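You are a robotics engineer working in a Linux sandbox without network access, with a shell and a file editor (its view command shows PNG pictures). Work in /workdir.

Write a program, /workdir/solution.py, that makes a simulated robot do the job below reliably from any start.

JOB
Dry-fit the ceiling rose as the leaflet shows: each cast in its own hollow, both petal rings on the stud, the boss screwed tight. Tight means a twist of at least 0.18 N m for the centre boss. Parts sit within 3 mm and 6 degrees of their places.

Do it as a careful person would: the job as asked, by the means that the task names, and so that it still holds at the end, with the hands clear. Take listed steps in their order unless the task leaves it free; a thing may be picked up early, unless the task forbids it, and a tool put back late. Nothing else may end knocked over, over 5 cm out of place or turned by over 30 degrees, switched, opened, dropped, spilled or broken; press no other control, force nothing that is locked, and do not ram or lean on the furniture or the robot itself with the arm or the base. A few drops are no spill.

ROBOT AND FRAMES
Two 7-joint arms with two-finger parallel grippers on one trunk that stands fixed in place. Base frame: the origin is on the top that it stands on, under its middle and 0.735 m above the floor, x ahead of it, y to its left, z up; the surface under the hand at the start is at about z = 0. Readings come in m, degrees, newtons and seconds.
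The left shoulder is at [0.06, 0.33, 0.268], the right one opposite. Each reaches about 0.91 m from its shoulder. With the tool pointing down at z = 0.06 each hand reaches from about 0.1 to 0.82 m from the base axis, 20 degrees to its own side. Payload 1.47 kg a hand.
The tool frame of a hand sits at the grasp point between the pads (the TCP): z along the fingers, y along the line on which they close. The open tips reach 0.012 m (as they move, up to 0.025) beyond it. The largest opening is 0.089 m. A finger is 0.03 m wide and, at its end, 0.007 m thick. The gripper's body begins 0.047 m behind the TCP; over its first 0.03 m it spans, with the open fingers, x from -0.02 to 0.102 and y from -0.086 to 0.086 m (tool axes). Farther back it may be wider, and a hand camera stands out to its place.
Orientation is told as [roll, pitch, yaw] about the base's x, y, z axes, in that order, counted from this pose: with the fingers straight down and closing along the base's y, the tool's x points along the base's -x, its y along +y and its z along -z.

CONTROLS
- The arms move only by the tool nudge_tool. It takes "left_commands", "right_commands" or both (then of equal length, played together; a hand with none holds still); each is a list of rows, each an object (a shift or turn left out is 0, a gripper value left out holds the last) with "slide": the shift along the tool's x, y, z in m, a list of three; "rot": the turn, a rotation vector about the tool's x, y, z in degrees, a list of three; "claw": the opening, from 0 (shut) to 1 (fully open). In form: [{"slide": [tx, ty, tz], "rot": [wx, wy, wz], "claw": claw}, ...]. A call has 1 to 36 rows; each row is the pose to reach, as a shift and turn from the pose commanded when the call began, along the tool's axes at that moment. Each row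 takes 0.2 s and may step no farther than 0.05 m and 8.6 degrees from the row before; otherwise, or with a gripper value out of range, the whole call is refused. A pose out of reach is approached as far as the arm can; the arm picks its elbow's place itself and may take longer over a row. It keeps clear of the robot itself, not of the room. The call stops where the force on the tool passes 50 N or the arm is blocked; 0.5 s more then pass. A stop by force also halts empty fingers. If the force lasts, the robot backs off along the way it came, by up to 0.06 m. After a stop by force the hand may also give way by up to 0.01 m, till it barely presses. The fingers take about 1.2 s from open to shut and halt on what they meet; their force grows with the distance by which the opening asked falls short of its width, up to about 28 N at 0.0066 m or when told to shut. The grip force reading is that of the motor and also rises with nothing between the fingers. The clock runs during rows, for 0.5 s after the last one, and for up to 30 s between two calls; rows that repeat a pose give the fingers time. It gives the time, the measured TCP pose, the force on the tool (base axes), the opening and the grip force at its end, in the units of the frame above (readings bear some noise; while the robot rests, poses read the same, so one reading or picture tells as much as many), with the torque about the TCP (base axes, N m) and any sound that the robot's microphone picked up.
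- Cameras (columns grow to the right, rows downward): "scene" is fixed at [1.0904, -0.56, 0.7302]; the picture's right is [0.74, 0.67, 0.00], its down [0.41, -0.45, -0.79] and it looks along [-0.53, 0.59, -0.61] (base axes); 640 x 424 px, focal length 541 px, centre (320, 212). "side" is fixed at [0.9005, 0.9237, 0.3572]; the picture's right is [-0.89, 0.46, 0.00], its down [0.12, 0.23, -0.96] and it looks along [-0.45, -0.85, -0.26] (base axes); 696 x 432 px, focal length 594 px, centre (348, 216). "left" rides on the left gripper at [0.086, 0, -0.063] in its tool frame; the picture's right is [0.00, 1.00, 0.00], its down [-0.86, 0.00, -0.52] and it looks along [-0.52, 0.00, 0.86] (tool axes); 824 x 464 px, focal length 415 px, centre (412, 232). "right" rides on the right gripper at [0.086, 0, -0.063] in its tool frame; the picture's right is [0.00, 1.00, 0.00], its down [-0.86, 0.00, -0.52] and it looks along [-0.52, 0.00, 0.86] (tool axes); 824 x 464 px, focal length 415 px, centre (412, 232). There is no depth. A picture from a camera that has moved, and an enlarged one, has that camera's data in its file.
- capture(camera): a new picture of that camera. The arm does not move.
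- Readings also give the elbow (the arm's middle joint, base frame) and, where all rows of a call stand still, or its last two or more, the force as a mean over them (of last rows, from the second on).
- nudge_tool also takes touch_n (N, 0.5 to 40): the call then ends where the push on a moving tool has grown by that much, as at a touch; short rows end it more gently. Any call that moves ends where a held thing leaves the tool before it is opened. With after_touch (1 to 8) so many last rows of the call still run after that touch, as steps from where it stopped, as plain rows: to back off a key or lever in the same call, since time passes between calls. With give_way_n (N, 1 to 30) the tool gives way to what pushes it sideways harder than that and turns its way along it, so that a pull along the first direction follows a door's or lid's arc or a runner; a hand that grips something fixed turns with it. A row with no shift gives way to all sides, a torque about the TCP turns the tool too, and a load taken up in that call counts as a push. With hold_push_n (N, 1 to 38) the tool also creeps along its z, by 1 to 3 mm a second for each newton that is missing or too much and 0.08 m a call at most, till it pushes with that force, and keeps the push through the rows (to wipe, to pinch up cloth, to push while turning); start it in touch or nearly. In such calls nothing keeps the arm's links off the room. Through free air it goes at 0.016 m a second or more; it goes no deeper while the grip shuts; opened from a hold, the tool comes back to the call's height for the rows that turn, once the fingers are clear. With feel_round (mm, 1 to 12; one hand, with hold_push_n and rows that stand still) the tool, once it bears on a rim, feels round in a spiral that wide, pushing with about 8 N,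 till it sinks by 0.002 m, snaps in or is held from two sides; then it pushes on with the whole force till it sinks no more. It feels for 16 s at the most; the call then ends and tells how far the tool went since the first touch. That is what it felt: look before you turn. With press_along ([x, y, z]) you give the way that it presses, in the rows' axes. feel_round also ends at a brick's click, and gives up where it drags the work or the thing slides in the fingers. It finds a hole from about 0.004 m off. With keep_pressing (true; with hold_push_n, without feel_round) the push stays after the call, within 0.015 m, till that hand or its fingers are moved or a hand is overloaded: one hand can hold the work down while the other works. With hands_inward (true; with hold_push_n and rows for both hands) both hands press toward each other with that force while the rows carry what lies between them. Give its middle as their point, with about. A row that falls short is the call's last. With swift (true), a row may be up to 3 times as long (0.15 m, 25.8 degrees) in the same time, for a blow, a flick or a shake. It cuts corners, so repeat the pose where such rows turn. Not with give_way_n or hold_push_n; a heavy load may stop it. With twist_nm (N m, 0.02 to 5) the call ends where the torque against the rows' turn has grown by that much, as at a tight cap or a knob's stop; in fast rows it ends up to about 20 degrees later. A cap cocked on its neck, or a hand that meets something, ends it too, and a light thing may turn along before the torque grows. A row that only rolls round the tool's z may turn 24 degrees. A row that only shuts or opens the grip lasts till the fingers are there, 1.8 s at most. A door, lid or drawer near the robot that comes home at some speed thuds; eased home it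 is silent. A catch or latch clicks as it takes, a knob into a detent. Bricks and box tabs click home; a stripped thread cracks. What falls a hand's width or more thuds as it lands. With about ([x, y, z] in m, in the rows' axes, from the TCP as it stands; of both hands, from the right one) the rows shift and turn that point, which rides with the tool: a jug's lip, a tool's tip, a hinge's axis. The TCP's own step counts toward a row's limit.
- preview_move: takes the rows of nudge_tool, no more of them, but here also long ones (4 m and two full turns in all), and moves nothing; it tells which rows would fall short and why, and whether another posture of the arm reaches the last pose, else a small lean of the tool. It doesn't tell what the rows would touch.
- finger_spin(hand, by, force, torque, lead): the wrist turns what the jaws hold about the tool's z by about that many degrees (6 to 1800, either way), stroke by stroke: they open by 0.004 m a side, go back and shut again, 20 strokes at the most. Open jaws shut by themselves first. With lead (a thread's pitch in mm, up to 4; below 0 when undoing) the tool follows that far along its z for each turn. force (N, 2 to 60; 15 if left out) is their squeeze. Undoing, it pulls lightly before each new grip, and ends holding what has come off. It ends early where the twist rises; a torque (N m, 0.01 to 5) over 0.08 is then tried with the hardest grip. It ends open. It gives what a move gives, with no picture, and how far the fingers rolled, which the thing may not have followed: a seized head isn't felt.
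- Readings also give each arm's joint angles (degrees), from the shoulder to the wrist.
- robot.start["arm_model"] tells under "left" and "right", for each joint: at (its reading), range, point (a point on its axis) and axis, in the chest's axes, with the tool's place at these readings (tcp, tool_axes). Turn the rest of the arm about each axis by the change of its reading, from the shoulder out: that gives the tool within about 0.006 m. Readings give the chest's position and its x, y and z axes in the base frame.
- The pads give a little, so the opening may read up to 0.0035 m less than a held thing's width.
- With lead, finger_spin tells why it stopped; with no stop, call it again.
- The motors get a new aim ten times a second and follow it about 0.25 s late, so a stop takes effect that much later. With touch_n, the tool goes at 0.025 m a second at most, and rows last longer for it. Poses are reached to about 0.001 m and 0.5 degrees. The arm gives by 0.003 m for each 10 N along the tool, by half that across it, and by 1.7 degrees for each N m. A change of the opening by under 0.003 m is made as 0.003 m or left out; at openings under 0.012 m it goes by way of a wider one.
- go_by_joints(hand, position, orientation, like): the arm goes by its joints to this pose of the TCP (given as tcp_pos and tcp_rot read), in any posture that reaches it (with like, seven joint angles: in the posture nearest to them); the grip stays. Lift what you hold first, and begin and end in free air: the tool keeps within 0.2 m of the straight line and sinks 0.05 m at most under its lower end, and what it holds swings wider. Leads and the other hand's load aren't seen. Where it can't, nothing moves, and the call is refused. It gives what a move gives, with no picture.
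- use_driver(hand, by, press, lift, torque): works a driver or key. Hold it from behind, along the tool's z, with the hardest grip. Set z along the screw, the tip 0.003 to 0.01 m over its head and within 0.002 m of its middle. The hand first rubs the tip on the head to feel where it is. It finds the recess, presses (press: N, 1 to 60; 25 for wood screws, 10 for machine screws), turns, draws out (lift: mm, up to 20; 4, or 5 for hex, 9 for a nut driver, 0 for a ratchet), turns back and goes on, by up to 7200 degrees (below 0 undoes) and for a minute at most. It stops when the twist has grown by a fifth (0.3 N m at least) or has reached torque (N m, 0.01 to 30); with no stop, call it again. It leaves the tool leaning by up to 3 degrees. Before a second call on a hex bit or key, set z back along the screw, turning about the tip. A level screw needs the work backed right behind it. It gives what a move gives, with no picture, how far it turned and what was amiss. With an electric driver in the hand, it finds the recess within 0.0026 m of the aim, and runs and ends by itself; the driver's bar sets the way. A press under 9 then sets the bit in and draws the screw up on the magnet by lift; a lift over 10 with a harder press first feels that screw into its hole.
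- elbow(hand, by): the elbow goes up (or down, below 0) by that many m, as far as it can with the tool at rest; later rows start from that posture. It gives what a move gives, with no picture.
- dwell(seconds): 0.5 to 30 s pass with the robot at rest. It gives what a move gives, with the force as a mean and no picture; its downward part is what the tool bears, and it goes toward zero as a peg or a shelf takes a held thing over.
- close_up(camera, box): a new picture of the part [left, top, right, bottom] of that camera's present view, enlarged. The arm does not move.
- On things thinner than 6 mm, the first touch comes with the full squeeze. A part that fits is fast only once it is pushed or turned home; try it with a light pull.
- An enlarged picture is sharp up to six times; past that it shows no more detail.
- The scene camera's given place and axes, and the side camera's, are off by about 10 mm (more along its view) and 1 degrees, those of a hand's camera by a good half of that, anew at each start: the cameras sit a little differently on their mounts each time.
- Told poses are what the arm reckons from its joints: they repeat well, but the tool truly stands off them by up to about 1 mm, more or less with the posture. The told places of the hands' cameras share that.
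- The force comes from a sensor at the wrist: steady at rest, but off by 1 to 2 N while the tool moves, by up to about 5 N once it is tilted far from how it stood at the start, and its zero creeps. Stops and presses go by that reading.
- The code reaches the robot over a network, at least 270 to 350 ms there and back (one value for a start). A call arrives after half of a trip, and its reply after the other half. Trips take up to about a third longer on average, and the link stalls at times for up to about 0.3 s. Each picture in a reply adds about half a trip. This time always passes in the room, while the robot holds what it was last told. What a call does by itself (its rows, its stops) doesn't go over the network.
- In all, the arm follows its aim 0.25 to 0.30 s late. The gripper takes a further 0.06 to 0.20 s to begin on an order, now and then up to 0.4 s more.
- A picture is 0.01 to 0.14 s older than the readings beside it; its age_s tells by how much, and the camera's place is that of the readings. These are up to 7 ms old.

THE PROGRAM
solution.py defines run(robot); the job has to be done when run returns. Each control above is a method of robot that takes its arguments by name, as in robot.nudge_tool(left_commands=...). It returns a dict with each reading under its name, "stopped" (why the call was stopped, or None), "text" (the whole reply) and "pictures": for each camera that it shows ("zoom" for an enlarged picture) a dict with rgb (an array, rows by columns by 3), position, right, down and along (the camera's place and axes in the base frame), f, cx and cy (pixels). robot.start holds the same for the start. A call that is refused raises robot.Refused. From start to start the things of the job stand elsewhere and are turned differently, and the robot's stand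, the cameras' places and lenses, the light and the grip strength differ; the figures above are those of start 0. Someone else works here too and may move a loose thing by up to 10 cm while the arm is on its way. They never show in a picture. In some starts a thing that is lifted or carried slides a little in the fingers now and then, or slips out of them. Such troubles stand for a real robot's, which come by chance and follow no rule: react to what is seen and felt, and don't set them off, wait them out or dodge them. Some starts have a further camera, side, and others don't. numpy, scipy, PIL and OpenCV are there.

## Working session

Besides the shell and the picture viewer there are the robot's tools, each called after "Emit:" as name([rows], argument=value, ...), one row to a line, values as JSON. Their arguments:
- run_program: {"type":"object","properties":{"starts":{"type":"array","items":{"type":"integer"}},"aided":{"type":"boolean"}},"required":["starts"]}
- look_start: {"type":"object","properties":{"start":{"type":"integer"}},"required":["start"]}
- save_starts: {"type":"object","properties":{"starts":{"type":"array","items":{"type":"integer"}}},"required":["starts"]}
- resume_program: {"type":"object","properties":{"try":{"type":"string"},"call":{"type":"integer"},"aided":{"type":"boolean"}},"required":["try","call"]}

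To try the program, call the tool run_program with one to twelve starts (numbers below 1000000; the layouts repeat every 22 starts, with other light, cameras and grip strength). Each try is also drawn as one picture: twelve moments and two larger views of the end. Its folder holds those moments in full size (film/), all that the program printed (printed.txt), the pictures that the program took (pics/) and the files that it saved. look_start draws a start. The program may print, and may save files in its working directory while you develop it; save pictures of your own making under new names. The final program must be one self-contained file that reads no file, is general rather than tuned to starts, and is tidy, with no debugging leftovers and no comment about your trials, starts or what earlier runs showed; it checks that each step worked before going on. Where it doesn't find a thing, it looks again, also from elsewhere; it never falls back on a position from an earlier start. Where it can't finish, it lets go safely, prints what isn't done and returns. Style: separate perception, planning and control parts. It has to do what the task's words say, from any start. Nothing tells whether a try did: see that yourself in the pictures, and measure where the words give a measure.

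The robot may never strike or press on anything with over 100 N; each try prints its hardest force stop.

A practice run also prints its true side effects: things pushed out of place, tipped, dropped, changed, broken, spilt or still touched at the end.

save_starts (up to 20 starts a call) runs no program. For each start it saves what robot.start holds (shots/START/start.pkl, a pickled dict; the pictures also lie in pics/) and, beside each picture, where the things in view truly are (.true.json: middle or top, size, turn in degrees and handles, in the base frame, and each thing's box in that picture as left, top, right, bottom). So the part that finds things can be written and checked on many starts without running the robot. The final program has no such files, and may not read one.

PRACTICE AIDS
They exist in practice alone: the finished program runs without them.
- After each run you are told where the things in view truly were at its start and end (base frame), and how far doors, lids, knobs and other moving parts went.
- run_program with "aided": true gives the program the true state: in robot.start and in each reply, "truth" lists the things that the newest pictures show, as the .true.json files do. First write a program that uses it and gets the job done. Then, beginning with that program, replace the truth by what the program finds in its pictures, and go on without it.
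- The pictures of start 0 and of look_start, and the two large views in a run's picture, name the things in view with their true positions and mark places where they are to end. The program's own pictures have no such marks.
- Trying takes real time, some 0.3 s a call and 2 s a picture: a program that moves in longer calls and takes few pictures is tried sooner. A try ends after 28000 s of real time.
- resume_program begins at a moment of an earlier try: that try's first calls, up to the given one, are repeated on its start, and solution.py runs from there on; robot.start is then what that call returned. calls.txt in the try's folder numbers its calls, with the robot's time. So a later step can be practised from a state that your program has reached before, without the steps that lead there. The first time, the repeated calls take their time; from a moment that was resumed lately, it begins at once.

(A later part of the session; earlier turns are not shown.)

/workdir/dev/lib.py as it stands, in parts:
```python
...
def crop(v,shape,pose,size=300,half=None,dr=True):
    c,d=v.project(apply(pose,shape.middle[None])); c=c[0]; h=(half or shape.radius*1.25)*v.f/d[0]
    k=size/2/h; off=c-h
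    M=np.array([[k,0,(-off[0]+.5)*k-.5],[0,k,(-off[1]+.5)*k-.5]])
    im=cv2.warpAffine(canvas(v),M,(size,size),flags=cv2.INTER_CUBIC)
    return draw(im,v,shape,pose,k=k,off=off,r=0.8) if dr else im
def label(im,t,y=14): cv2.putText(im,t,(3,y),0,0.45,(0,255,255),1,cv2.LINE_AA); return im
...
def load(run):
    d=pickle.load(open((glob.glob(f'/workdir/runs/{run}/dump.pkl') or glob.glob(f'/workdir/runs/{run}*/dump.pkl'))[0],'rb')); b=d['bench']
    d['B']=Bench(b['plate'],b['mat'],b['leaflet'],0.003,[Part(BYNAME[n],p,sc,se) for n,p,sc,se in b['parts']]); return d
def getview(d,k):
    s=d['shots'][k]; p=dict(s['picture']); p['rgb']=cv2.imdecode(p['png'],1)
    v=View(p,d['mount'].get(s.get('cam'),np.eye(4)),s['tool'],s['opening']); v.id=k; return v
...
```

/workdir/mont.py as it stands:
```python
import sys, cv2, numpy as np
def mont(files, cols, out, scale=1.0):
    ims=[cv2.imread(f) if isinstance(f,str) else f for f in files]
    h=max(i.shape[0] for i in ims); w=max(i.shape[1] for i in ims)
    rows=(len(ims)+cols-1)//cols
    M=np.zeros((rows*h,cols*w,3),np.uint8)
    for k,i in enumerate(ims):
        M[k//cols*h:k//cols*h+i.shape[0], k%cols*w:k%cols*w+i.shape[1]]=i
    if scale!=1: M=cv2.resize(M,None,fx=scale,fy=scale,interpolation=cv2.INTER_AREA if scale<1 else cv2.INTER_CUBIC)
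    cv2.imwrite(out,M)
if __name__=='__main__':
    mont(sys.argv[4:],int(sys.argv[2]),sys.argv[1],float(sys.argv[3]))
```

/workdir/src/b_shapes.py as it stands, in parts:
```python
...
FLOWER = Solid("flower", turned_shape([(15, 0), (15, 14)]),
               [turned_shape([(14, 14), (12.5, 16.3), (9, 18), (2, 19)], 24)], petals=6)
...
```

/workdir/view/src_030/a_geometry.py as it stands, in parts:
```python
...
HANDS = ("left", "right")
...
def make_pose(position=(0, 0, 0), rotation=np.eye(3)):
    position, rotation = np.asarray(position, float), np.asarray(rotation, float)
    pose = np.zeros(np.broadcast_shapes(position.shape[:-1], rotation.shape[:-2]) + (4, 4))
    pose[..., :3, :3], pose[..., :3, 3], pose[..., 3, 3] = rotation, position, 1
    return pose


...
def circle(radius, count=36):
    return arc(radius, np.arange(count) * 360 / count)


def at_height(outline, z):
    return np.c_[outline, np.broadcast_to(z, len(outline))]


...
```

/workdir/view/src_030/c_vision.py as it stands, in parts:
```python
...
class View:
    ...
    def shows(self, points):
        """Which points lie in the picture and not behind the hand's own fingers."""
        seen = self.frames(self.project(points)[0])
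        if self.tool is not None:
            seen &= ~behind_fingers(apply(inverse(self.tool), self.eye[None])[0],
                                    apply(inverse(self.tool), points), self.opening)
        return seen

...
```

```bash
cd /workdir && ./lg 031_start34 'plate fit\|HOVER\|BETWEEN\|CHECK\|DOWN\|HOME\|REVIEW\|SEEN\|TRUE\|SPIN\|STRAY' 200 | awk '/PLAN beaded/{c++} c>=1' | head -70; ls runs/031_start34
```

```text
[ 466] PLAN beaded border [ 0.6149 -0.3357  0.019 ] tilt 0 sc 0.77 right tilts 0 0 seat 3 open 0.035
[ 471] PLAN beaded border [ 0.6143 -0.335   0.019 ] tilt 0 sc 0.86 right tilts 0 0 seat 3 open 0.035
[ 478] CHAOS drop beaded border [ 0.5411 -0.2357  0.0871] r 0.182
[ 478] HITCH Hitch('the beaded border slipped out of the fingers')
[ 482] SEARCH beaded border 1
[ 499] SEARCH beaded border 2
[ 561] SURVEY 18 18 [([0.58, -0.26], 0.09), ([0.55, -0.28], 0.09), ([0.52, -0.22], 0.08)]
[ 569] SURVEY 18 18 [([0.55, -0.28], 0.09), ([0.52, -0.22], 0.08), ([0.56, -0.28], 0.08)]
[ 574] SURVEY 18 18 [([0.52, -0.22], 0.08), ([0.09, -0.37], 0.15), ([0.61, -0.28], 0.07)]
[ 577] SURVEY 18 18 [([0.09, -0.37], 0.15), ([0.61, -0.28], 0.07), ([0.1, 0.33], 0.09)]
[ 578] SURVEY 18 18 [([0.61, -0.28], 0.07), ([0.1, 0.33], 0.09), ([0.11, -0.33], 0.08)]
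[ 583] SEARCH beaded border 3
[ 611] SEARCH beaded border 4
[ 658] SURVEY 18 18 [([0.62, -0.28], 0.32), ([0.56, -0.25], 0.1), ([0.07, -0.39], 0.16)]
[ 670] SURVEY 18 19 [([0.56, -0.25], 0.1), ([0.07, -0.39], 0.16), ([0.11, 0.34], 0.14)]
[ 675] SURVEY 18 19 [([0.07, -0.39], 0.16), ([0.11, 0.34], 0.14), ([0.1, 0.33], 0.13)]
[ 675] SURVEY 18 19 [([0.11, 0.34], 0.14), ([0.1, 0.33], 0.13), ([0.09, -0.35], 0.11)]
[ 675] SURVEY 18 19 [([0.09, -0.35], 0.11), ([0.28, 0.01], 0.04), ([0.19, 0.2], 0.06)]
[ 675] SEARCH beaded border 5
[ 696] PLAN broad leaf [ 0.5668 -0.0604  0.0349] tilt 6 sc 0.75 right tilts 6 0 seat 0 open 0.058
[ 701] PLAN broad leaf [ 0.5662 -0.0603  0.0358] tilt 7 sc 0.71 right tilts 7 0 seat 0 open 0.058
[ 708] HITCH Hitch('the broad leaf slipped out of the fingers')
[ 717] SEARCH beaded border 6
[ 766] SURVEY 17 19 [([0.54, -0.34], 0.25), ([0.54, -0.34], 0.24), ([0.54, -0.26], 0.13)]
[ 774] SURVEY 18 19 [([0.54, -0.26], 0.13), ([0.56, -0.25], 0.11), ([0.51, -0.25], 0.11)]
[ 779] SURVEY 18 18 [([0.51, -0.25], 0.11), ([0.59, -0.27], 0.1), ([0.1, -0.31], 0.14)]
[ 783] SURVEY 18 18 [([0.59, -0.27], 0.1), ([0.1, -0.31], 0.14), ([0.1, 0.35], 0.14)]
[ 788] SURVEY 18 18 [([0.1, -0.31], 0.14), ([0.1, 0.35], 0.14), ([0.1, 0.32], 0.08)]
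[ 788] SEARCH beaded border 7
[ 813] PLAN broad leaf [ 0.5651 -0.0622  0.0367] tilt 11 sc 0.73 left tilts 11 0 seat 0 open 0.058
[ 819] PLAN broad leaf [ 0.5632 -0.0655  0.0373] tilt 12 sc 0.94 left tilts 12 0 seat 0 open 0.050
[ 835] SEARCH beaded border 8
[ 878] SURVEY 17 17 [([0.41, 0.2], 0.38), ([0.55, -0.24], 0.14), ([0.54, -0.25], 0.14)]
[ 885] SURVEY 18 18 [([0.55, -0.24], 0.14), ([0.54, -0.25], 0.14), ([0.54, -0.26], 0.13)]
[ 891] SURVEY 18 18 [([0.51, -0.25], 0.12), ([0.59, -0.27], 0.12), ([0.1, -0.31], 0.15)]
[ 894] SURVEY 18 18 [([0.59, -0.27], 0.12), ([0.1, -0.31], 0.15), ([0.1, 0.35], 0.13)]
[ 901] SURVEY 19 19 [([0.1, -0.31], 0.15), ([0.1, 0.35], 0.13), ([0.28, 0.06], 0.05)]
[ 901] PLAN beaded border [ 0.3263 -0.3968  0.019 ] tilt 0 sc 0.71 right tilts 0 0 seat 2 open 0.035
[ 905] PLAN beaded border [ 0.327  -0.3958  0.019 ] tilt 0 sc 0.87 right tilts 0 0 seat 2 open 0.035
[ 913] CHAOS drop beaded border [ 0.389  -0.1827  0.0858] r 0.154
[ 913] HITCH Hitch('the beaded border slipped out of the fingers')
[ 933] SEARCH beaded border 9
[ 979] SEARCH beaded border 10
[1030] SURVEY 18 18 [([0.41, 0.2], 0.39), ([0.1, -0.31], 0.14), ([0.1, 0.35], 0.12)]
[1040] SURVEY 19 19 [([0.1, -0.31], 0.14), ([0.1, 0.35], 0.12), ([0.28, 0.06], 0.05)]
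[1040] PLAN beaded border [ 0.4784 -0.3352  0.019 ] tilt 0 sc 0.55 right tilts 0 0 seat 2 open 0.035
[1045] PLAN beaded border [ 0.4783 -0.3352  0.019 ] tilt 0 sc 0.86 right tilts 0 0 seat 2 open 0.035
[1050] HITCH Hitch('the beaded border slipped out of the fingers')
[1055] PLAN beaded border [ 0.48  -0.332  0.019] tilt 0 sc 0.81 right tilts 0 0 seat 2 open 0.035
[1059] PLAN beaded border [ 0.4801 -0.3319  0.019 ] tilt 0 sc 0.86 right tilts 0 0 seat 2 open 0.035
[1075] PLAN beaded border [ 0.5445 -0.3388  0.019 ] tilt 0 sc 0.52 right tilts 0 0 seat 1 open 0.035
[1078] PLAN beaded border [ 0.5448 -0.3384  0.019 ] tilt 0 sc 0.83 right tilts 0 0 seat 1 open 0.035
[1085] HITCH Hitch('the beaded border slipped out of the fingers')
[1089] PLAN beaded border [ 0.5711 -0.2543  0.0257] tilt 20 sc 0.56 right tilts 20 0 seat 3 open 0.035
[1094] PLAN beaded border [ 0.5711 -0.2561  0.0275] tilt 28 sc 0.82 right tilts 27 10 seat 3 open 0.035
[1098] PLAN beaded border [ 0.5717 -0.256   0.0277] tilt 27 sc 0.84 right tilts 27 10 seat 3 open 0.035
[1110] HITCH Hitch('the beaded border would not go home')
[1126] PLAN beaded border [ 0.6208 -0.2854  0.019 ] tilt 0 sc 0.84 right tilts 0 0 seat 3 open 0.035
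[1130] PLAN beaded border [ 0.6203 -0.2848  0.019 ] tilt 0 sc 0.86 right tilts 0 0 seat 3 open 0.035
[1138] HITCH Hitch('the beaded border slipped out of the fingers')
[1156] PLAN beaded border [ 0.5026 -0.1961  0.036 ] tilt 0 sc 0.83 right tilts 0 0 seat 3 open 0.035
[1162] PLAN beaded border [ 0.5037 -0.1963  0.036 ] tilt 0 sc 0.82 right tilts 0 0 seat 3 open 0.035
[1232] SEARCH beaded border 1
[1269] SEARCH beaded border 2
[1321] SURVEY 18 18 [([0.35, -0.18], 0.39), ([0.34, -0.17], 0.31), ([0.34, -0.17], 0.2)]
[1330] SURVEY 18 19 [([0.11, -0.32], 0.19), ([0.36, -0.22], 0.07), ([0.09, -0.38], 0.1)]
[1330] SURVEY 18 19 [([0.36, -0.22], 0.07), ([0.09, -0.38], 0.1), ([0.1, 0.33], 0.1)]
[1336] SURVEY 19 19 [([0.09, -0.38], 0.1), ([0.1, 0.33], 0.1), ([0.28, 0.05], 0.04)]
[1384] SEARCH beaded border 3
[1452] SEARCH beaded border 4
calls.txt
checks.pkl
dump.pkl
film
film.png
log.txt
pics
printed.txt
solution.py
```

```bash
cd /workdir && ls runs/031_start22/film runs/031_start34/film; grep -c "^\[.*TRUE" runs/031_start22/log.txt; grep "TRUE" runs/031_start22/log.txt | tail -3 | cut -c1-300; cat dev/hooks.py
```

```text
runs/031_start22/film:
00_0s.png
01_46s.png
02_127s.png
03_204s.png
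04_321s.png
05_497s.png
06_687s.png
07_911s.png
08_1127s.png
09_1385s.png
10_1716s.png
11_2026s.png

runs/031_start34/film:
00_0s.png
01_50s.png
02_136s.png
03_216s.png
04_337s.png
05_528s.png
06_861s.png
07_1063s.png
08_1321s.png
09_1658s.png
10_2074s.png
11_2547s.png
29
[ 522]       TRUE in tool flower cast [-0.6 -0.4 21.9] yaw 30.2 tilt 0
[ 989]       TRUE in tool flower cast [-12.9   0.7  23.7] yaw 161.2 tilt 34
[ 995]       TRUE in tool flower cast [-13.4  -0.4  24. ] yaw 165.0 tilt 5
# development only: logging of calls and pictures
import pickle, time, sys, glob
LOG=open('log.txt','w',buffering=1); T0=time.time(); SHOTS=[]
np.set_printoptions(precision=4,suppress=True,linewidth=200)
def log(*a): print('[%4.0f]'%(time.time()-T0),*a,file=LOG)
_call=Hands.call
def call(self,control,**kw):
    hand=kw.get('hand') or ('left' if 'left_commands' in kw else 'right'); t0=self.readings['time']
    try: r=_call(self,control,**kw)
    except Hitch as e: log('   REFUSED',control,hand,e,np.round(kw.get('like',0))); raise
    R=self.readings; x=''
    if 'like' in kw: x='dq %s err %s'%(np.round(self.joints(hand)-kw['like'])[:3],np.round((self.tool(hand)[:3,3]-kw['position'])*1000,1))
    else: x=str({k:(v if not k.endswith('commands') else (len(v),np.round(v[-1].get('slide',0),4).tolist(),v[-1].get('claw'))) for k,v in kw.items()})
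    log('   #%d'%self.robot_calls(),control[:5],hand[0],'%.1fs'%(R['time']-t0),np.round(self.joints(hand)).astype(int).tolist(),R[hand+'_tcp_pos'],'op',R[hand+'_opening'],R[hand+'_grip_force'],'F',R[hand+'_force'],x,r or '')
    if 'sound' in R['text'] or 'hear' in R['text']: log('      TEXT',' | '.join(l for l in R['text'].split('\n') if not l.startswith(('left_','right_','chest','time'))))
    return r
NC=[0]
def robot_calls(self): NC[0]+=1; return NC[0]
Hands.call=call; Hands.robot_calls=robot_calls
_vi=View.__init__
def vi(self,picture,mount_error=np.eye(4),tool=None,opening=FULL_OPENING):
    _vi(self,picture,mount_error,tool,opening); self.id=len(SHOTS)
    p={k:v for k,v in picture.items() if k!='rgb'}; p['png']=cv2.imencode('.jpg',picture['rgb'],[cv2.IMWRITE_JPEG_QUALITY,97,cv2.IMWRITE_JPEG_SAMPLING_FACTOR,cv2.IMWRITE_JPEG_SAMPLING_FACTOR_444])[1]
    SHOTS.append(dict(picture=p,mount=mount_error,tool=tool,opening=opening))
View.__init__=vi
_look=Hands.look
def look(self,camera):
    self.robot=Spy(self.robot); v=_look(self,camera); T=self.robot.last.get('truth'); self.robot=self.robot.robot
    SHOTS[v.id]['cam']=camera; SHOTS[v.id]['truth']=T; log('   #%d'%self.robot_calls(),'view',v.id,camera)
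    if T and v.tool is not None:
        t=min(T,key=lambda t:np.linalg.norm(np.array(t['centre'])-v.tool[:3,3])); c=apply(inverse(v.tool),np.array([t['centre']]))[0]
        if np.linalg.norm(c)<.045: log('      TRUE in tool',t['name'],np.round(c*1000,1),'yaw %.1f'%((t['yaw']-yaw_of(v.tool)+180)%360-180),'tilt',t['tilt'])
    return v
class Spy:
    def __init__(s,robot): s.robot=robot
    def __getattr__(s,n):
        def f(**kw): s.last=getattr(s.robot,n)(**kw); return s.last
        return f
Hands.look=look
def dump(job,**kw):
    b=job.bench
    pickle.dump(dict(shots=SHOTS,marks=MARKS,mount=job.hands.mount_error,joints={h:job.hands.joints(h) for h in HANDS},bench=b and dict(plate=b.plate,mat=b.mat,leaflet=b.leaflet,parts=[(p.shape.name,p.pose,p.score,p.seat) for p in b.parts]),**kw),open('dump.pkl','wb'))
MARKS=[]
def mark(view,part,plate=None): MARKS.append((len(SHOTS)-1 if view is None else view.id,part.shape.name,part.pose,plate))
def tw(a,b): return np.round(twist_between(a,b,a[:3,3])*[1e3,1e3,1e3,57.3,57.3,57.3],1)

CHECKS={}
def packp(p): return (p.shape.name,p.pose,p.score,p.seat)
def checkpoint(job):
    b=job.bench; l=job.load
    CHECKS[NC[0]]=dict(plate=b.plate,mat=b.mat,leaflet=b.leaflet,parts=[packp(p) for p in b.parts],mount=dict(job.hands.mount_error),active=job.active,load=l and (l.hand,packp(l.part),l.width))
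    log('CHECK',NC[0]); pickle.dump(CHECKS,open('checks.pkl','wb'))
def restore(job,run,k):
    c=pickle.load(open((glob.glob(f'/workdir/runs/{run}/checks.pkl') or glob.glob(f'/workdir/runs/{run}*/checks.pkl'))[0],'rb'))[k]; N={s.name:s for s in SEATS}
    un=lambda n,p,sc,se: Part(N[n],p,sc,se)
    job.bench=Bench(c['plate'],c['mat'],c['leaflet'],0.003,[un(*p) for p in c['parts']]); job.hands.mount_error=c['mount']; job.active=c["active"]; NC[0]=k; job.surveyed=True
    if c['load']: job.load=Load(c['load'][0],un(*c['load'][1]),c['load'][2])

RNG=np.random.default_rng(1); ERR=0
def INJECT(goal):
    if not ERR: return goal
    e=at_height(arc(ERR*MM,RNG.uniform(0,360,1)),0)[0]; log('INJECT',e*1000); return shifted(goal,e)

JOBS=[]; _ji=Job.__init__
def ji(self,robot): _ji(self,robot); JOBS.append(self)
Job.__init__=ji; _run=run
def run(robot):
    try: _run(robot)
    finally: dump(JOBS[-1])

REVIEW_AT=set()
_ts=Job.take_step
def ts(self):
    _ts(self)
    n=len(self.bench.seated())
    if n in REVIEW_AT: REVIEW_AT.discard(n); log('EXTRA REVIEW',n); self.inspect_plate()
Job.take_step=ts

CHAOS=0
_go=Job.go; LOADS=[]; LASTDROP=[0]
_pis=Job.put_in_seat
def pis(self,drop): _pis(self,drop); LASTDROP[0]=0
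Job.put_in_seat=pis
def chaos_go(self,hand,goal):
    if CHAOS and self.load and self.load.hand==hand and not any(l is self.load for l in LOADS):
        if not LOADS: globals()['RNG']=np.random.default_rng(int(abs(self.bench.plate[0,3])*1e7))
        LOADS.append(self.load)
        if RNG.random()<CHAOS and not LASTDROP[0]:
            LASTDROP[0]=1
            path=Router(self.reach(hand),self.hands.opening(hand),self.load.part).route(goal)
            if path is not None:
                path=np.vstack([self.hands.joints(hand),path]); s=np.r_[0,np.cumsum(np.linalg.norm(np.diff(tool_pose(hand,path)[:,:3,3],axis=0),axis=1))]
                f=min(RNG.uniform(0.06,0.24),s[-1]); j=np.array([np.interp(f,s,path[:,k]) for k in range(7)])
                for q in [*path[1:][s[1:]<f],j]: self.hands.go(hand,q)
                self.hands.set_opening(hand,self.load.width+0.012)
                log('CHAOS drop',self.load.part.shape.name,self.hands.tool(hand)[:3,3],'r %.3f'%np.linalg.norm(self.hands.tool(hand)[:2,3]-self.bench.plate[:2,3]))
                self.check_load()
    _go(self,hand,goal)
Job.go=chaos_go
```

```bash
cd /workdir && cat src/e_parts.py
```

```text
# ======================================================================================
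# Perception: the loose and the seated parts
# ======================================================================================

FALLEN_ROLLS = {FLOWER: [[90], [160]], LARGE_RING: [[170]], SMALL_RING: [[170]], BOSS: [[90]]}


@dataclass
class Spot:
    """A white patch in a picture, and about where its middle lies."""
    view: View
    outline: np.ndarray
    pixel: np.ndarray
    place: np.ndarray
    sharpness: float

    def __post_init__(self):
        self.area = cv2.contourArea(self.outline)
        self.corner = self.outline.min(0) - 12
        self.mask = np.zeros((self.outline.max(0) + 12 - self.corner)[::-1], np.float32)
        cv2.fillPoly(self.mask, [self.outline - self.corner], 1)

    def holds(self, pixels):
        where = (pixels - self.corner).reshape(-1, pixels.shape[-2], 2).astype(np.float32)
        return cv2.remap(self.mask, where, None, cv2.INTER_LINEAR).reshape(pixels.shape[:-1])

    def is_whole(self):
        return self.view.shows(self.view.on_level(self.outline, self.place[2])).all()

    def looks_like_plaster(self):
        around = cv2.dilate(self.mask, np.ones((21, 21))) - cv2.dilate(self.mask, np.ones((7, 7)))
        inside, outside = (self.view.colours(np.argwhere(mask)[None, ::1 + int(mask.sum()) // 500, ::-1] + self.corner)[0]
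                           for mask in (self.mask, around))
        red, _, blue = np.median(inside, 0)
        return 0.55 * red < blue < 1.3 * red and np.median(inside.min(1)) > 1.15 * np.median(outside.min(1))


def behind_leaflet(bench, eye, point):
    return leaflet_distance(bench, np.linspace(point, eye, 80)).min() < 3 * MM


def white_spots(view, bench):
    """Patches of a part's size that are whiter than what is round them, at any brightness."""
    white = np.log(tinted(view.levels[0], None) + 12)
    slope = np.hypot(*np.gradient(cv2.GaussianBlur(white, (0, 0), 1)))
    spots = []
    for level in np.arange(3.7, 5.5, 0.12):
        for outline in cv2.findContours((white > level).astype(np.uint8), cv2.RETR_LIST, cv2.CHAIN_APPROX_NONE)[0]:
            if len(outline) < 40 or cv2.contourArea(outline, oriented=True) > -100:
                continue
            moments, outline = cv2.moments(outline), outline[:, 0]
            pixel = np.array([moments["m10"], moments["m01"]]) / moments["m00"]
            place = view.on_level(pixel, bench.ground(view.on_level(pixel, PLATE_TOP)) + 12 * MM)
            area = moments["m00"] * (view.project(place)[1] / view.f) ** 2
            sharpness = np.percentile(slope[outline[:, 1], outline[:, 0]], 25)
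            if 250e-6 < area < 5500e-6 and sharpness > 0.02:
                spots.append(Spot(view, outline, pixel, place, sharpness))
    kept = []
    for spot in sorted(spots, key=lambda spot: (not view.frames(spot.outline).all(), -spot.sharpness * np.sqrt(spot.area))):
        if (not any(other.holds(spot.outline[::5]).max() + spot.holds(other.outline[::5]).max() for other in kept)
                and bench.over_mat(spot.place, 0.25) and spot.looks_like_plaster()
                and not behind_leaflet(bench, view.eye, spot.place)):
            kept.append(spot)
    return kept


def shown_skin(shape, rotations, to_eye):
    """The areas of a part's skin that face the eye, and how brightly they are lit from above."""
    normals = shape.skin_normals @ np.swapaxes(rotations, -1, -2)
    return (normals @ to_eye).clip(0), (0.15 + 1.4 * unit(normals)[..., 2]).clip(0, 1)


def overlap(spot, shape, poses):
    """How well a part in these poses accounts for a spot: its lit side in it, and nothing left over."""
    areas, light = shown_skin(shape, poses[..., :3, :3], -spot.view.rays(spot.pixel))
    pixels, depth = spot.view.project(apply(poses, shape.skin))
    inside = spot.holds(pixels) * areas
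    filled = np.sum(inside * (spot.view.f / depth) ** 2, -1) / spot.area
    return np.sum(inside * light, -1) / np.sum(areas * light, -1) * np.minimum(filled, 1)


def resting_poses(spot, shape, bench):
    """Groups of poses in which a part would make this spot: seated, standing, tipped or fallen over."""
    def under_spot(rotations, ground):
        weights = np.prod(shown_skin(shape, rotations, -spot.view.rays(spot.pixel)), 0)
        bright = np.sum(shape.skin @ np.swapaxes(rotations, 1, 2) * weights[..., None], 1) / weights.sum(1)[:, None]
        heights = ground - shape.lowest(rotations) + bright[:, 2]
        return make_pose(spot.view.on_level(np.tile(spot.pixel, (len(heights), 1)), heights) - bright, rotations)

    yaws = turn(EZ, np.arange(0, 360, 10))
    standing, ground = yaws[:1] if shape.is_round else yaws, bench.ground(spot.place)
    yield under_spot(standing, ground)
    for rolls in FALLEN_ROLLS.get(shape, [[90, -90], [130, -130], [179]]):
        yield under_spot(np.vstack([yaws @ turn(EX, roll) for roll in rolls]), ground)
    if shape in (BROAD_LEAF, SLIM_LEAF):
        yield under_spot(yaws @ turn(EY, -90), ground)
    local = apply(inverse(bench.mat), spot.place[None])[0, :2]
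    for axis in np.flatnonzero(np.abs(np.abs(local) - MAT_SIZE / 2) < 0.7 * shape.radius):
        edge = np.cross(EZ, bench.mat[:3, axis] * np.sign(local[axis]))
        yield under_spot(np.vstack([turn(edge, tilt) @ standing for tilt in (10, 22, 34)]), 0)
    if bench.over_plate(spot.place, shape.radius):
        yield bench.plate @ SEATS[shape]
        yield under_spot(turn(EX, 2) @ standing, ground - HOLLOW_DEPTH / 2)


def attitude_gap(shape, poses, pose):
    """By how many degrees poses are turned from a pose; round parts may spin freely."""
    axes = [2] if shape.is_round else [0, 2]
    return np.max([angle_between(poses[..., :3, axis], pose[:3, axis]) for axis in axes], 0)


def odds_of(pose):
    """Parts mostly stand level."""
    return np.interp(tilt_of(pose), [0, 0.5, 45, 60, 180], [1, 0.94, 0.94, 0.9, 0.85])


def face_agrees(part, views):
    """1, or less if the pictures show relief where the part's flat bottom would be, or none on its top."""
    bottom = part.shape.skin[part.shape.skin[:, 2] == 0]
    upright = part.pose[2, 2] > 0
    face = apply(part.pose, (part.shape.skin[:len(bottom)] if upright else bottom)[:, None] + at_height(circle(1.2 * MM, 4), 0))
    grain = []
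    for view in views:
        if angle_between(part.pose[:3, 2] * (1 if upright else -1), view.eye - part.middle) < 55:
            white = np.log(tinted(view.colours(view.project(face)[0]), None) + 12)
            grain.extend(np.ptp(white, axis=1)[view.shows(face[:, 0])])
    if len(grain) < 20:
        return 1
    return np.interp(np.median(grain), *(([0.03, 0.06], [0.55, 1]) if upright else ([0.04, 0.1], [1, 0.6])))


def flutes_agree(pose, views):
    """How much of the grain on the boss runs along its flutes, if it has this pose; 0.5 by chance."""
    flank = apply(pose, BOSS_FLANK)
    normals = unit(np.cross(np.roll(flank, -1, 1) - np.roll(flank, 1, 1), np.gradient(flank, axis=0)))
    across = along = 1e-9
    for view in views:
        white = np.log(tinted(view.colours(view.project(flank)[0]), None) + 12)
        facing = ((angle_between(normals, view.eye - flank) < 60) & view.shows(flank))[1:-1]
        across += np.sum(np.abs(np.roll(white, 1, 1) + np.roll(white, -1, 1) - 2 * white)[1:-1] * facing)
        along += np.sum(np.abs(np.diff(white, 2, axis=0)) * facing)
    return across / (across + along)


def turn_to_petals(part, view):
    """A round part's pose with its x axis along a petal."""
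    shape, angles = part.shape, np.arange(0, 360, 2.5)
    rings = apply(part.pose, np.array([at_height(arc(radius, angles), z) for radius, z in shape.petal_rings]))
    white = np.log(tinted(view.colours(view.project(rings)[0]), None) + 12)
    wave = np.sum((white - white.mean()) * view.shows(rings) * np.exp(1j * shape.petals * np.radians(angles)))
    return part.pose @ make_pose(rotation=turn(EZ, np.degrees(np.angle(wave)) / shape.petals))


def witnesses(bench, views, place, count=3):
    """The views that show a place best: from near, from above and from different sides."""
    ring = place + at_height(circle(0.02, 6), 0)
    views = [view for view in views if view.shows(ring).mean() > 0.6 and not behind_leaflet(bench, view.eye, place)]
    to_eye = np.reshape([view.eye - place for view in views], (-1, 3))
    merit = unit(to_eye)[:, 2] ** 2 * [view.f for view in views] / np.linalg.norm(to_eye, axis=1)
    chosen = []
    while len(chosen) < min(count, len(views)):
        chosen.append(merit.argmax())
        merit *= (0.1 + angle_between(to_eye, to_eye[chosen[-1]]) / 25).clip(0, 1)
        merit[chosen] = 0
    return [views[k] for k in chosen]


def fit_leaning(bench, shape, start, views, others, in_front):
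    """A part that does not stand level, as the views show it. It has to rest on something,
    and unless it has fallen over it needs an edge, the plate or another part to lean on."""
    fit = fit_shape(shape, start, views, 4 * MM, (5, 5, 1.5, 8, 8, 10), in_front=in_front)
    corners, middle = apply(fit.pose, shape.corners), apply(fit.pose, shape.middle[None])[0]
    on_plate = bench.over_plate(corners).any()
    on_parts = any(box_distance(apply(inverse(fit.pose) @ other.pose, other.shape.shell), shape.low, shape.high).min() < 2 * MM
                   for other in others)
    height = np.min(corners[:, 2] - bench.ground(corners, -2 * MM))
    rise = np.clip(height, -HOLLOW_DEPTH * on_plate, 0.03 * on_parts) - height
    if abs(rise) > 0.3 * MM:
        sight = middle - views[0].eye
        fit = fit_shape(shape, shifted(fit.pose, rise * sight / sight[2]), views, 2 * MM, (3, 3, 0.1, 1, 1, 3), in_front=in_front)
    bottom = apply(fit.pose, shape.points[shape.points[:, 2] == 0])
    under = bench.ground(bottom, 2 * MM)
    on_edge = np.any((under > max(bottom[:, 2].min(), 0) + 2 * MM) & (np.abs(bottom[:, 2] - under) < 3 * MM))
    return Part(shape, fit.pose, fit.score * (1 if on_plate or on_parts or on_edge or tilt_of(fit.pose) > 75 else 0.7))


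def refit_boss(bench, part, views):
    """In outline the boss is all but a ball. So try every way for it to rest, and judge by its flutes too."""
    yaws = turn(EZ, np.arange(0, 360, 30))
    propped = bench.over_plate(part.middle)
    rolls = (25, 55, 85, 115, 145) if propped else (80, 103)
    rotations = np.vstack([yaws[:1]] + [yaws @ turn(EX, roll) for roll in rolls])
    starts = make_pose(part.middle - rotations @ BOSS.middle, rotations)
    grounded = slice(1 if propped else None)
    starts[grounded, 2, 3] = bench.ground(part.middle) - BOSS.lowest(rotations[grounded])
    found = []
    for start in (part.pose, *starts):
        upright = tilt_of(start) < 0.5
        slack = (5, 5, 0.1, 0.1, 0.1, 1) if upright else (5, 5, 1.5 if propped else 0.5, 6, 6, 10)
        fit = fit_shape(InShade(BOSS), start, views, 4 * MM, slack)
        pose = levelled(fit.pose, start[2, 3]) if upright else fit.pose
        found.append((fit.score * flutes_agree(pose, views) * odds_of(pose), fit.score, pose))
    merit, score, pose = max(found, key=lambda option: option[0])
    return Part(BOSS, pose, min(score, merit / 0.5), sighting=views[0])


def refit(bench, part, views):
    """The part as these views show it, near its pose so far. One that stands level stays so,
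    and one that seemed to lean a little may turn out to be level."""
    shape, tilt = part.shape, tilt_of(part.pose)
    if shape is BOSS:
        return refit_boss(bench, part, views)
    around = [other for other in bench.others(part)
              if 0.01 < np.linalg.norm(other.middle - part.middle) < other.shape.radius + 0.05]
    near = [other for other in around if other.pose[2, 3] > part.pose[2, 3] - 12 * MM]
    levels = np.array([0, MAT_TOP, PLATE_TOP, PLATE_TOP + SEATS[shape][0, 2, 3]])
    level = levels[np.abs(levels - part.pose[2, 3]).argmin()]
    found = []
    for slide in shape.slides:
        if tilt < 12:
            fit = fit_shape(shape, levelled(part.pose @ slide, level), views, 4 * MM, (5, 5, 0.1, 0.1, 0.1, 10), in_front=near)
            found.append(Part(shape, levelled(fit.pose, level), fit.score))
        if tilt > 0.5:
            found.append(fit_leaning(bench, shape, part.pose @ slide, views, around, near))
    best = max(found, key=lambda option: option.score * odds_of(option.pose) ** 2)
    best.score *= face_agrees(best, views)
    best.sighting = views[0]
    if shape.petals and tilt_of(best.pose) < 45:
        best.pose = turn_to_petals(best, views[0])
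    return best


def identify(spot, bench, views):
    """The part that a spot most likely is, or None."""
    guesses = []
    for shape in SEATS:
        for poses in resting_poses(spot, shape, bench):
            merit = overlap(spot, shape, poses) * odds_of(poses)
            for _ in range(1 if shape is BOSS else 4):
                guesses.append(Part(shape, poses[merit.argmax()], merit.max()))
                merit[attitude_gap(shape, poses, guesses[-1].pose) < 40] = 0
    guesses.sort(key=lambda guess: -guess.score)
    views = [spot.view] + [view for view in witnesses(bench, views, spot.place) if view is not spot.view][:2]
    found = [refit(replace(bench, parts=bench.seated()), guess, views) for guess in guesses[:10] if guess.score > max(0.4, 0.8 * guesses[0].score)]
    for part in found:
        part.score *= odds_of(part.pose) * np.sqrt(overlap(spot, part.shape, part.pose))
    return max(found, key=lambda part: part.score, default=None)


def share_explained(spot, part):
    """The share of a spot that a part covers."""
    areas, _ = shown_skin(part.shape, part.pose[:3, :3], -spot.view.rays(spot.pixel))
    pixels, depth = spot.view.project(apply(part.pose, part.shape.skin))
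    return np.sum(spot.holds(pixels) * areas * (spot.view.f / depth) ** 2) / spot.area


def misfit(part, poses):
    """How far a part's foot lies at most from where it would in each of these poses."""
    shape = part.shape
    if shape.is_round:
        lean = np.radians(attitude_gap(shape, poses, part.pose)) * shape.high[0]
        return np.hypot(np.linalg.norm(poses[..., :3, 3] - part.pose[:3, 3], axis=-1), lean)
    foot = shape.corners[shape.corners[:, 2] == 0]
    return np.linalg.norm(apply(poses, foot) - apply(part.pose, foot), axis=-1).max(-1)


def seat_of(part, plate):
    """The seat that a part is in, or None."""
    misses = misfit(part, plate @ SEATS[part.shape])
    return int(misses.argmin()) if misses.min() < 2.5 * MM else None


def unexplained(bench, spots):
    """The spots that no trusted part accounts for, first those that are likeliest to be parts."""
    parts = bench.trusted()
    spots = [spot for spot in spots if sum(share_explained(spot, part) for part in parts) < 0.5]
    return sorted(spots, key=lambda spot: -spot.sharpness * (1 if bench.over_mat(spot.place, 0.05) else 0.5))


def notice_parts(bench, views):
    """Add to the bench the parts that the views show and that it lacks, or has elsewhere.
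    Return all white spots, also those that are cut off."""
    spots = [spot for view in views for spot in white_spots(view, bench)]
    spots.sort(key=lambda spot: np.linalg.norm(spot.view.eye - spot.place) / unit(spot.view.eye - spot.place)[2] ** 2)
    for spot in filter(Spot.is_whole, spots):
        shares = {part: share_explained(spot, part) for part in bench.parts
                  if np.linalg.norm(part.middle - spot.place) < part.shape.radius + 0.1}
        rivals = [part for part, share in shares.items() if share > 0.15]
        explained = sum(shares.values()) > 0.7
        doubtful = any(part.score < 0.65 and part.sighting in views for part in rivals)
        if any(part.seat is not None for part in rivals) or (explained and not doubtful):
            continue
        best = identify(spot, bench, views)
        if best and best.score > max([0.4] + [part.score if explained else 0.6 for part in rivals]):
            bench.parts = [part for part in bench.parts if part not in rivals] + [best]
            seat = seat_of(best, bench.plate)
            best.seat = seat if seat in bench.free_seats(best.shape) else None
    return spots


def sight_plate(bench, view, in_front=()):
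    """The plate as a close view shows it, so that the camera's small errors drop out."""
    fit = fit_shape(PLATE, bench.plate, [view], 3 * MM, (3, 3, 1, 0.2, 0.2, 1),
                    in_front=[*in_front, *bench.loose()], riders=bench.seated())
    log('plate fit %.2f %.0f' % (fit.score, fit.count))
    return fit.pose if fit.score > 0.4 and fit.count > 15 else None


def sight_held(held, view, slack=(1.5, 0.5, 0.15, 0.7, 0.7, 3)):
    """A part's pose in the tool's frame, near its pose so far."""
    starts = view.tool @ flat_pose(0, 0, 0, [0] if held.shape.is_round else [0, -1.2, 1.2]) @ held.pose
    fits = [fit_shape(InShade(held.shape), start, [view], 2 * MM, slack, view.tool[:3, :3]) for start in starts]
    best = max(fits, key=lambda fit: fit.score)
    return Part(held.shape, inverse(view.tool) @ best.pose, best.score)


def tied_to_plate(bench, views, in_front=()):
    """Those of the views that show the plate, with their poses corrected by where they show it."""
    plates = [(view, plate) for view in views if (plate := sight_plate(bench, view, in_front)) is not None]
    for view, plate in plates:
        view.pose = bench.plate @ inverse(plate) @ view.pose
    return [view for view, _ in plates]


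def sits_home(bench, part, views, in_shade=False):
    """Whether views that are tied to the plate bear out that a part is in its seat."""
    above = [other for other in bench.seated() if other.pose[2, 3] > part.pose[2, 3] + MM]
    shape = InShade(part.shape) if in_shade else part.shape
    fit = fit_shape(shape, part.pose, views, 3 * MM, (3, 3, 0.3, 0.3, 0.3, 5), in_front=above)
    log('HOME' if in_shade else 'REVIEW', part.shape.name, part.seat, part in bench.parts, tw(part.pose, fit.pose), 'sc %.2f n %.0f misfit %.1f' % (fit.score, fit.count, 1000 * misfit(Part(part.shape, fit.pose), part.pose)))
    least_score, most_misfit = (0.48, 2.2 * MM) if in_shade else (0.4, 2.8 * MM)
    score = fit.score * (1 if in_shade else face_agrees(part, views) ** 2)
    return score > least_score and misfit(Part(part.shape, fit.pose), part.pose) < most_misfit


def surplus_white(bench, view):
    """For each pixel: 1 where it is white though no known part is there, 0 where one is, and -1 where it is not white."""
    plaster, plate = (np.median(view.colours(view.project(points)[0][None])[0], 0) for points in (
        np.array([part.middle for part in bench.seated()]), apply(bench.plate, 0.97 * PLATE_RIM.points)))
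    here, plaster_warmth, plate_warmth = (np.log((colour[..., 0] + 12) / (colour[..., 2] + 12))
                                          for colour in (view.levels[0], plaster, plate))
    white = (np.abs(here - plaster_warmth) < 0.4 * (plaster_warmth - plate_warmth))
    white &= tinted(view.levels[0], None) > 0.55 * plaster.min()
    known = np.zeros(white.shape, np.uint8)
    for part in bench.parts:
        for ring in part.shape.slices if view.frames(view.project(part.middle)[0], -100) else ():
            cv2.fillPoly(known, [np.round(view.project(apply(part.pose, ring))[0]).astype(np.int32)], 1)
    return np.where(white, 1.0 - cv2.dilate(known, np.ones((3, 3))), -1).astype(np.float32)


def skyline(bench, cell=2 * MM, half=0.26):
    """A function that tells the height of the ground, with its hollows and the seated parts, under points round the plate."""
    corner, count = bench.plate[:3, 3] - half, int(2 * half / cell)
    heights = bench.ground(corner + cell * np.stack(np.mgrid[:count, :count, :1], -1)[:, :, 0]).astype(np.float32)
    rings = [apply(bench.plate @ seat, shape.slices[0]) for shape in SEATS for seat in SEATS[shape] if not on_stud(shape)]
    rings += [apply(part.pose, ring) for part in bench.seated() for ring in part.shape.slices]
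    for ring in sorted(rings, key=lambda ring: ring[0, 2]):
        cv2.fillPoly(heights, [np.round((ring - corner)[:, 1::-1] / cell).astype(np.int32)], ring[0, 2])

    def height_under(points):
        cells = np.round((points - corner) / cell).astype(int).clip(0, count - 1)
        return heights[cells[..., 0], cells[..., 1]]

    return height_under


def breed_poses(shape, roll, seeds, merit_of, height_under):
    """Poses that are rolled about so far and rest on what is under them, the best first.
    They are bred for merit, and for lying low, from random ones that touch a seed."""
    random, count = np.random.default_rng(0), 1500
    rotations = turn(EZ, random.uniform(0, 360, count)) @ turn(EX, random.normal(roll, 12, count))
    anchors = rotations @ (random.choice(shape.skin, count) - shape.middle)[..., None]
    middles = random.choice(seeds, count) - anchors[..., 0]
    for spread in np.array([4, 3, 2.5, 2, 1.5, 1, 0.7, 0]) * MM:
        poses = make_pose(middles - rotations @ shape.middle, rotations)
        skin = apply(poses, shape.skin)
        poses[:, 2, 3] += np.max(height_under(skin) - skin[..., 2], 1)
        middles = apply(poses, shape.middle[None])[:, 0]
        merit = merit_of(poses) - 10 * middles[:, 2] - (np.abs(tilt_of(poses) - abs(roll)) > 35)
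        best = np.argsort(-merit)[:count // 10]
        middles = np.repeat(middles[best], 10, 0) + random.normal(0, spread, (count, 3))
        jolts = Rotation.from_rotvec(random.normal(0, spread / shape.radius, (count, 3)))
        rotations = jolts.as_matrix() @ np.repeat(rotations[best], 10, 0)
    return poses[best]


def find_stray(bench, shape, views):
    """A part that lies on the plate, maybe among or on the seated ones so that its white runs into theirs; or None."""
    surpluses, height_under = [surplus_white(bench, view) for view in views], skyline(bench)

    def evidence(points):
        return [cv2.remap(surplus, view.project(points)[0].astype(np.float32), None, cv2.INTER_LINEAR)
                for view, surplus in zip(views, surpluses)]

    def merit_of(poses):
        """The share of the part that shows on surplus white, less twice the lit share that shows on no white."""
        shares = []
        for view, values in zip(views, evidence(apply(poses, shape.skin))):
            areas, light = shown_skin(shape, poses[:, :3, :3], unit(view.eye - np.median(seeds, 0)))
            shares.append(np.average(np.where(values > 0, values, 2 * light * values), 1, areas))
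        return np.where(bench.over_plate(poses[:, :3, 3], 0.02), np.mean(shares, 0), -2)

    seeds = apply(bench.plate, np.random.default_rng(0).uniform((-0.17, -0.17, 0), (0.17, 0.17, 0.03), (100, 1000, 3)))
    seeds = seeds[(np.min(evidence(seeds), 0) > -0.5) & (np.max(evidence(seeds), 0) > 0.5) & bench.over_plate(seeds, 0.015)]
    log('STRAY seeds', len(seeds))
    found = []
    for roll in () if len(seeds) < 10 else [0, 90] if shape is BOSS else [0, 30, -30, 90, -90, 170]:
        guesses = breed_poses(shape, roll, seeds, merit_of, height_under)
        rival = guesses[misfit(Part(shape, guesses[0]), guesses) > 5 * MM][:1]
        found += [refit(bench, Part(shape, guess), views) for guess in (guesses[0], *rival)]
        log('STRAY guess', Part(shape, guesses[0]).middle, '%.0f %.2f' % (tilt_of(guesses[0]), merit_of(guesses[:1])[0]), found[-1].middle, 'tilt %.0f yaw %.0f sc %.2f merit %.2f' % (tilt_of(found[-1].pose), yaw_of(found[-1].pose), found[-1].score, merit_of(found[-1].pose[None])[0]))
    found = [part for part in found if part.score > 0.42 and merit_of(part.pose[None])[0] > 0.08]
    return max(found, key=lambda part: part.score * odds_of(part.pose), default=None)


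def review_plate(bench, views, stud_is_sure):
    """From views of the whole plate, learn where it is, which seats are filled and what else lies on it."""
    if not any(sight_plate(bench, view) is not None for view in views):
        if fits := [fit for view in views if (fit := find_plate(view, bench.plate, 0.15))]:
            bench.move_plate(max(fits, key=lambda fit: fit.score).pose)
    views = tied_to_plate(bench, views)
    if not views:
        raise Hitch("the plate is not to be seen")
    bench.parts = [part for part in bench.parts if part.seat is not None or not bench.over_plate(part.middle)]
    stray = None
    if shape := bench.next_shape():
        guesses = [Part(shape, bench.seat_pose(shape, seat), seat=seat) for seat in bench.free_seats(shape)]
        bench.parts += [part for part in guesses if sits_home(bench, part, views)]
        if bench.lacks(shape) and bench.seated() and (stray := find_stray(bench, shape, views)):
            bench.parts.append(stray)
    for part in sorted(bench.seated(), key=lambda part: -part.pose[2, 3]):
        covered = stray and np.linalg.norm(stray.middle - part.middle) < stray.shape.radius + 0.015
        if covered or (on_stud(part.shape) and stud_is_sure):
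            continue
        if not sits_home(bench, part, views):
            bench.parts.remove(part)
        elif on_stud(part.shape):
            stud_is_sure = True  # the parts under this one hold it up
    notice_parts(bench, views)
```

```bash
cd /workdir && python - <<'E'
exec(open('/workdir/dev/lib.py').read())
ims=[]
for run,xy in (('031_start22',(0.439,-0.176,0.03)),('031_start34',(0.502,-0.329,0.02)),('031_start34',(0.339,-0.175,0.02))):
    d=load(run); n=len(d['shots']); got=0; xy=np.array(xy)
    for k in range(n-1,0,-1):
        s=d['shots'][k]
        if s.get('cam') not in HANDS: continue
        v=getview(d,k)
        if v.shows(xy+at_height(circle(.04,6),0)).all() and np.linalg.norm(v.eye-xy)<.3:
            ims.append(label(crop(v,FLOWER,make_pose(xy-[0,0,.01]),400,0.09,False),f'{run} v{k}')); got+=1
            if got==1:
                print([ (t['name'],t['centre'],t['tilt'],t['yaw']) for t in s['truth'] if np.linalg.norm(np.array(t['centre'])-xy)<.1])
            if got==2: break
cv2.imwrite('view/a.png',np.vstack([np.hstack(ims[0::2]),np.hstack(ims[1::2])]))
E
```

```text
[('flower cast', [0.439, -0.176, 0.038], 0, 67.0), ('beaded border cast', [0.386, -0.166, 0.019], 0, -100.0)]
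[('beaded border cast', [0.502, -0.329, 0.019], 180, -8.0)]
[('flower cast', [0.396, -0.153, 0.031], 0, 105.0), ('beaded border cast', [0.339, -0.175, 0.019], 180, 35.0)]
```

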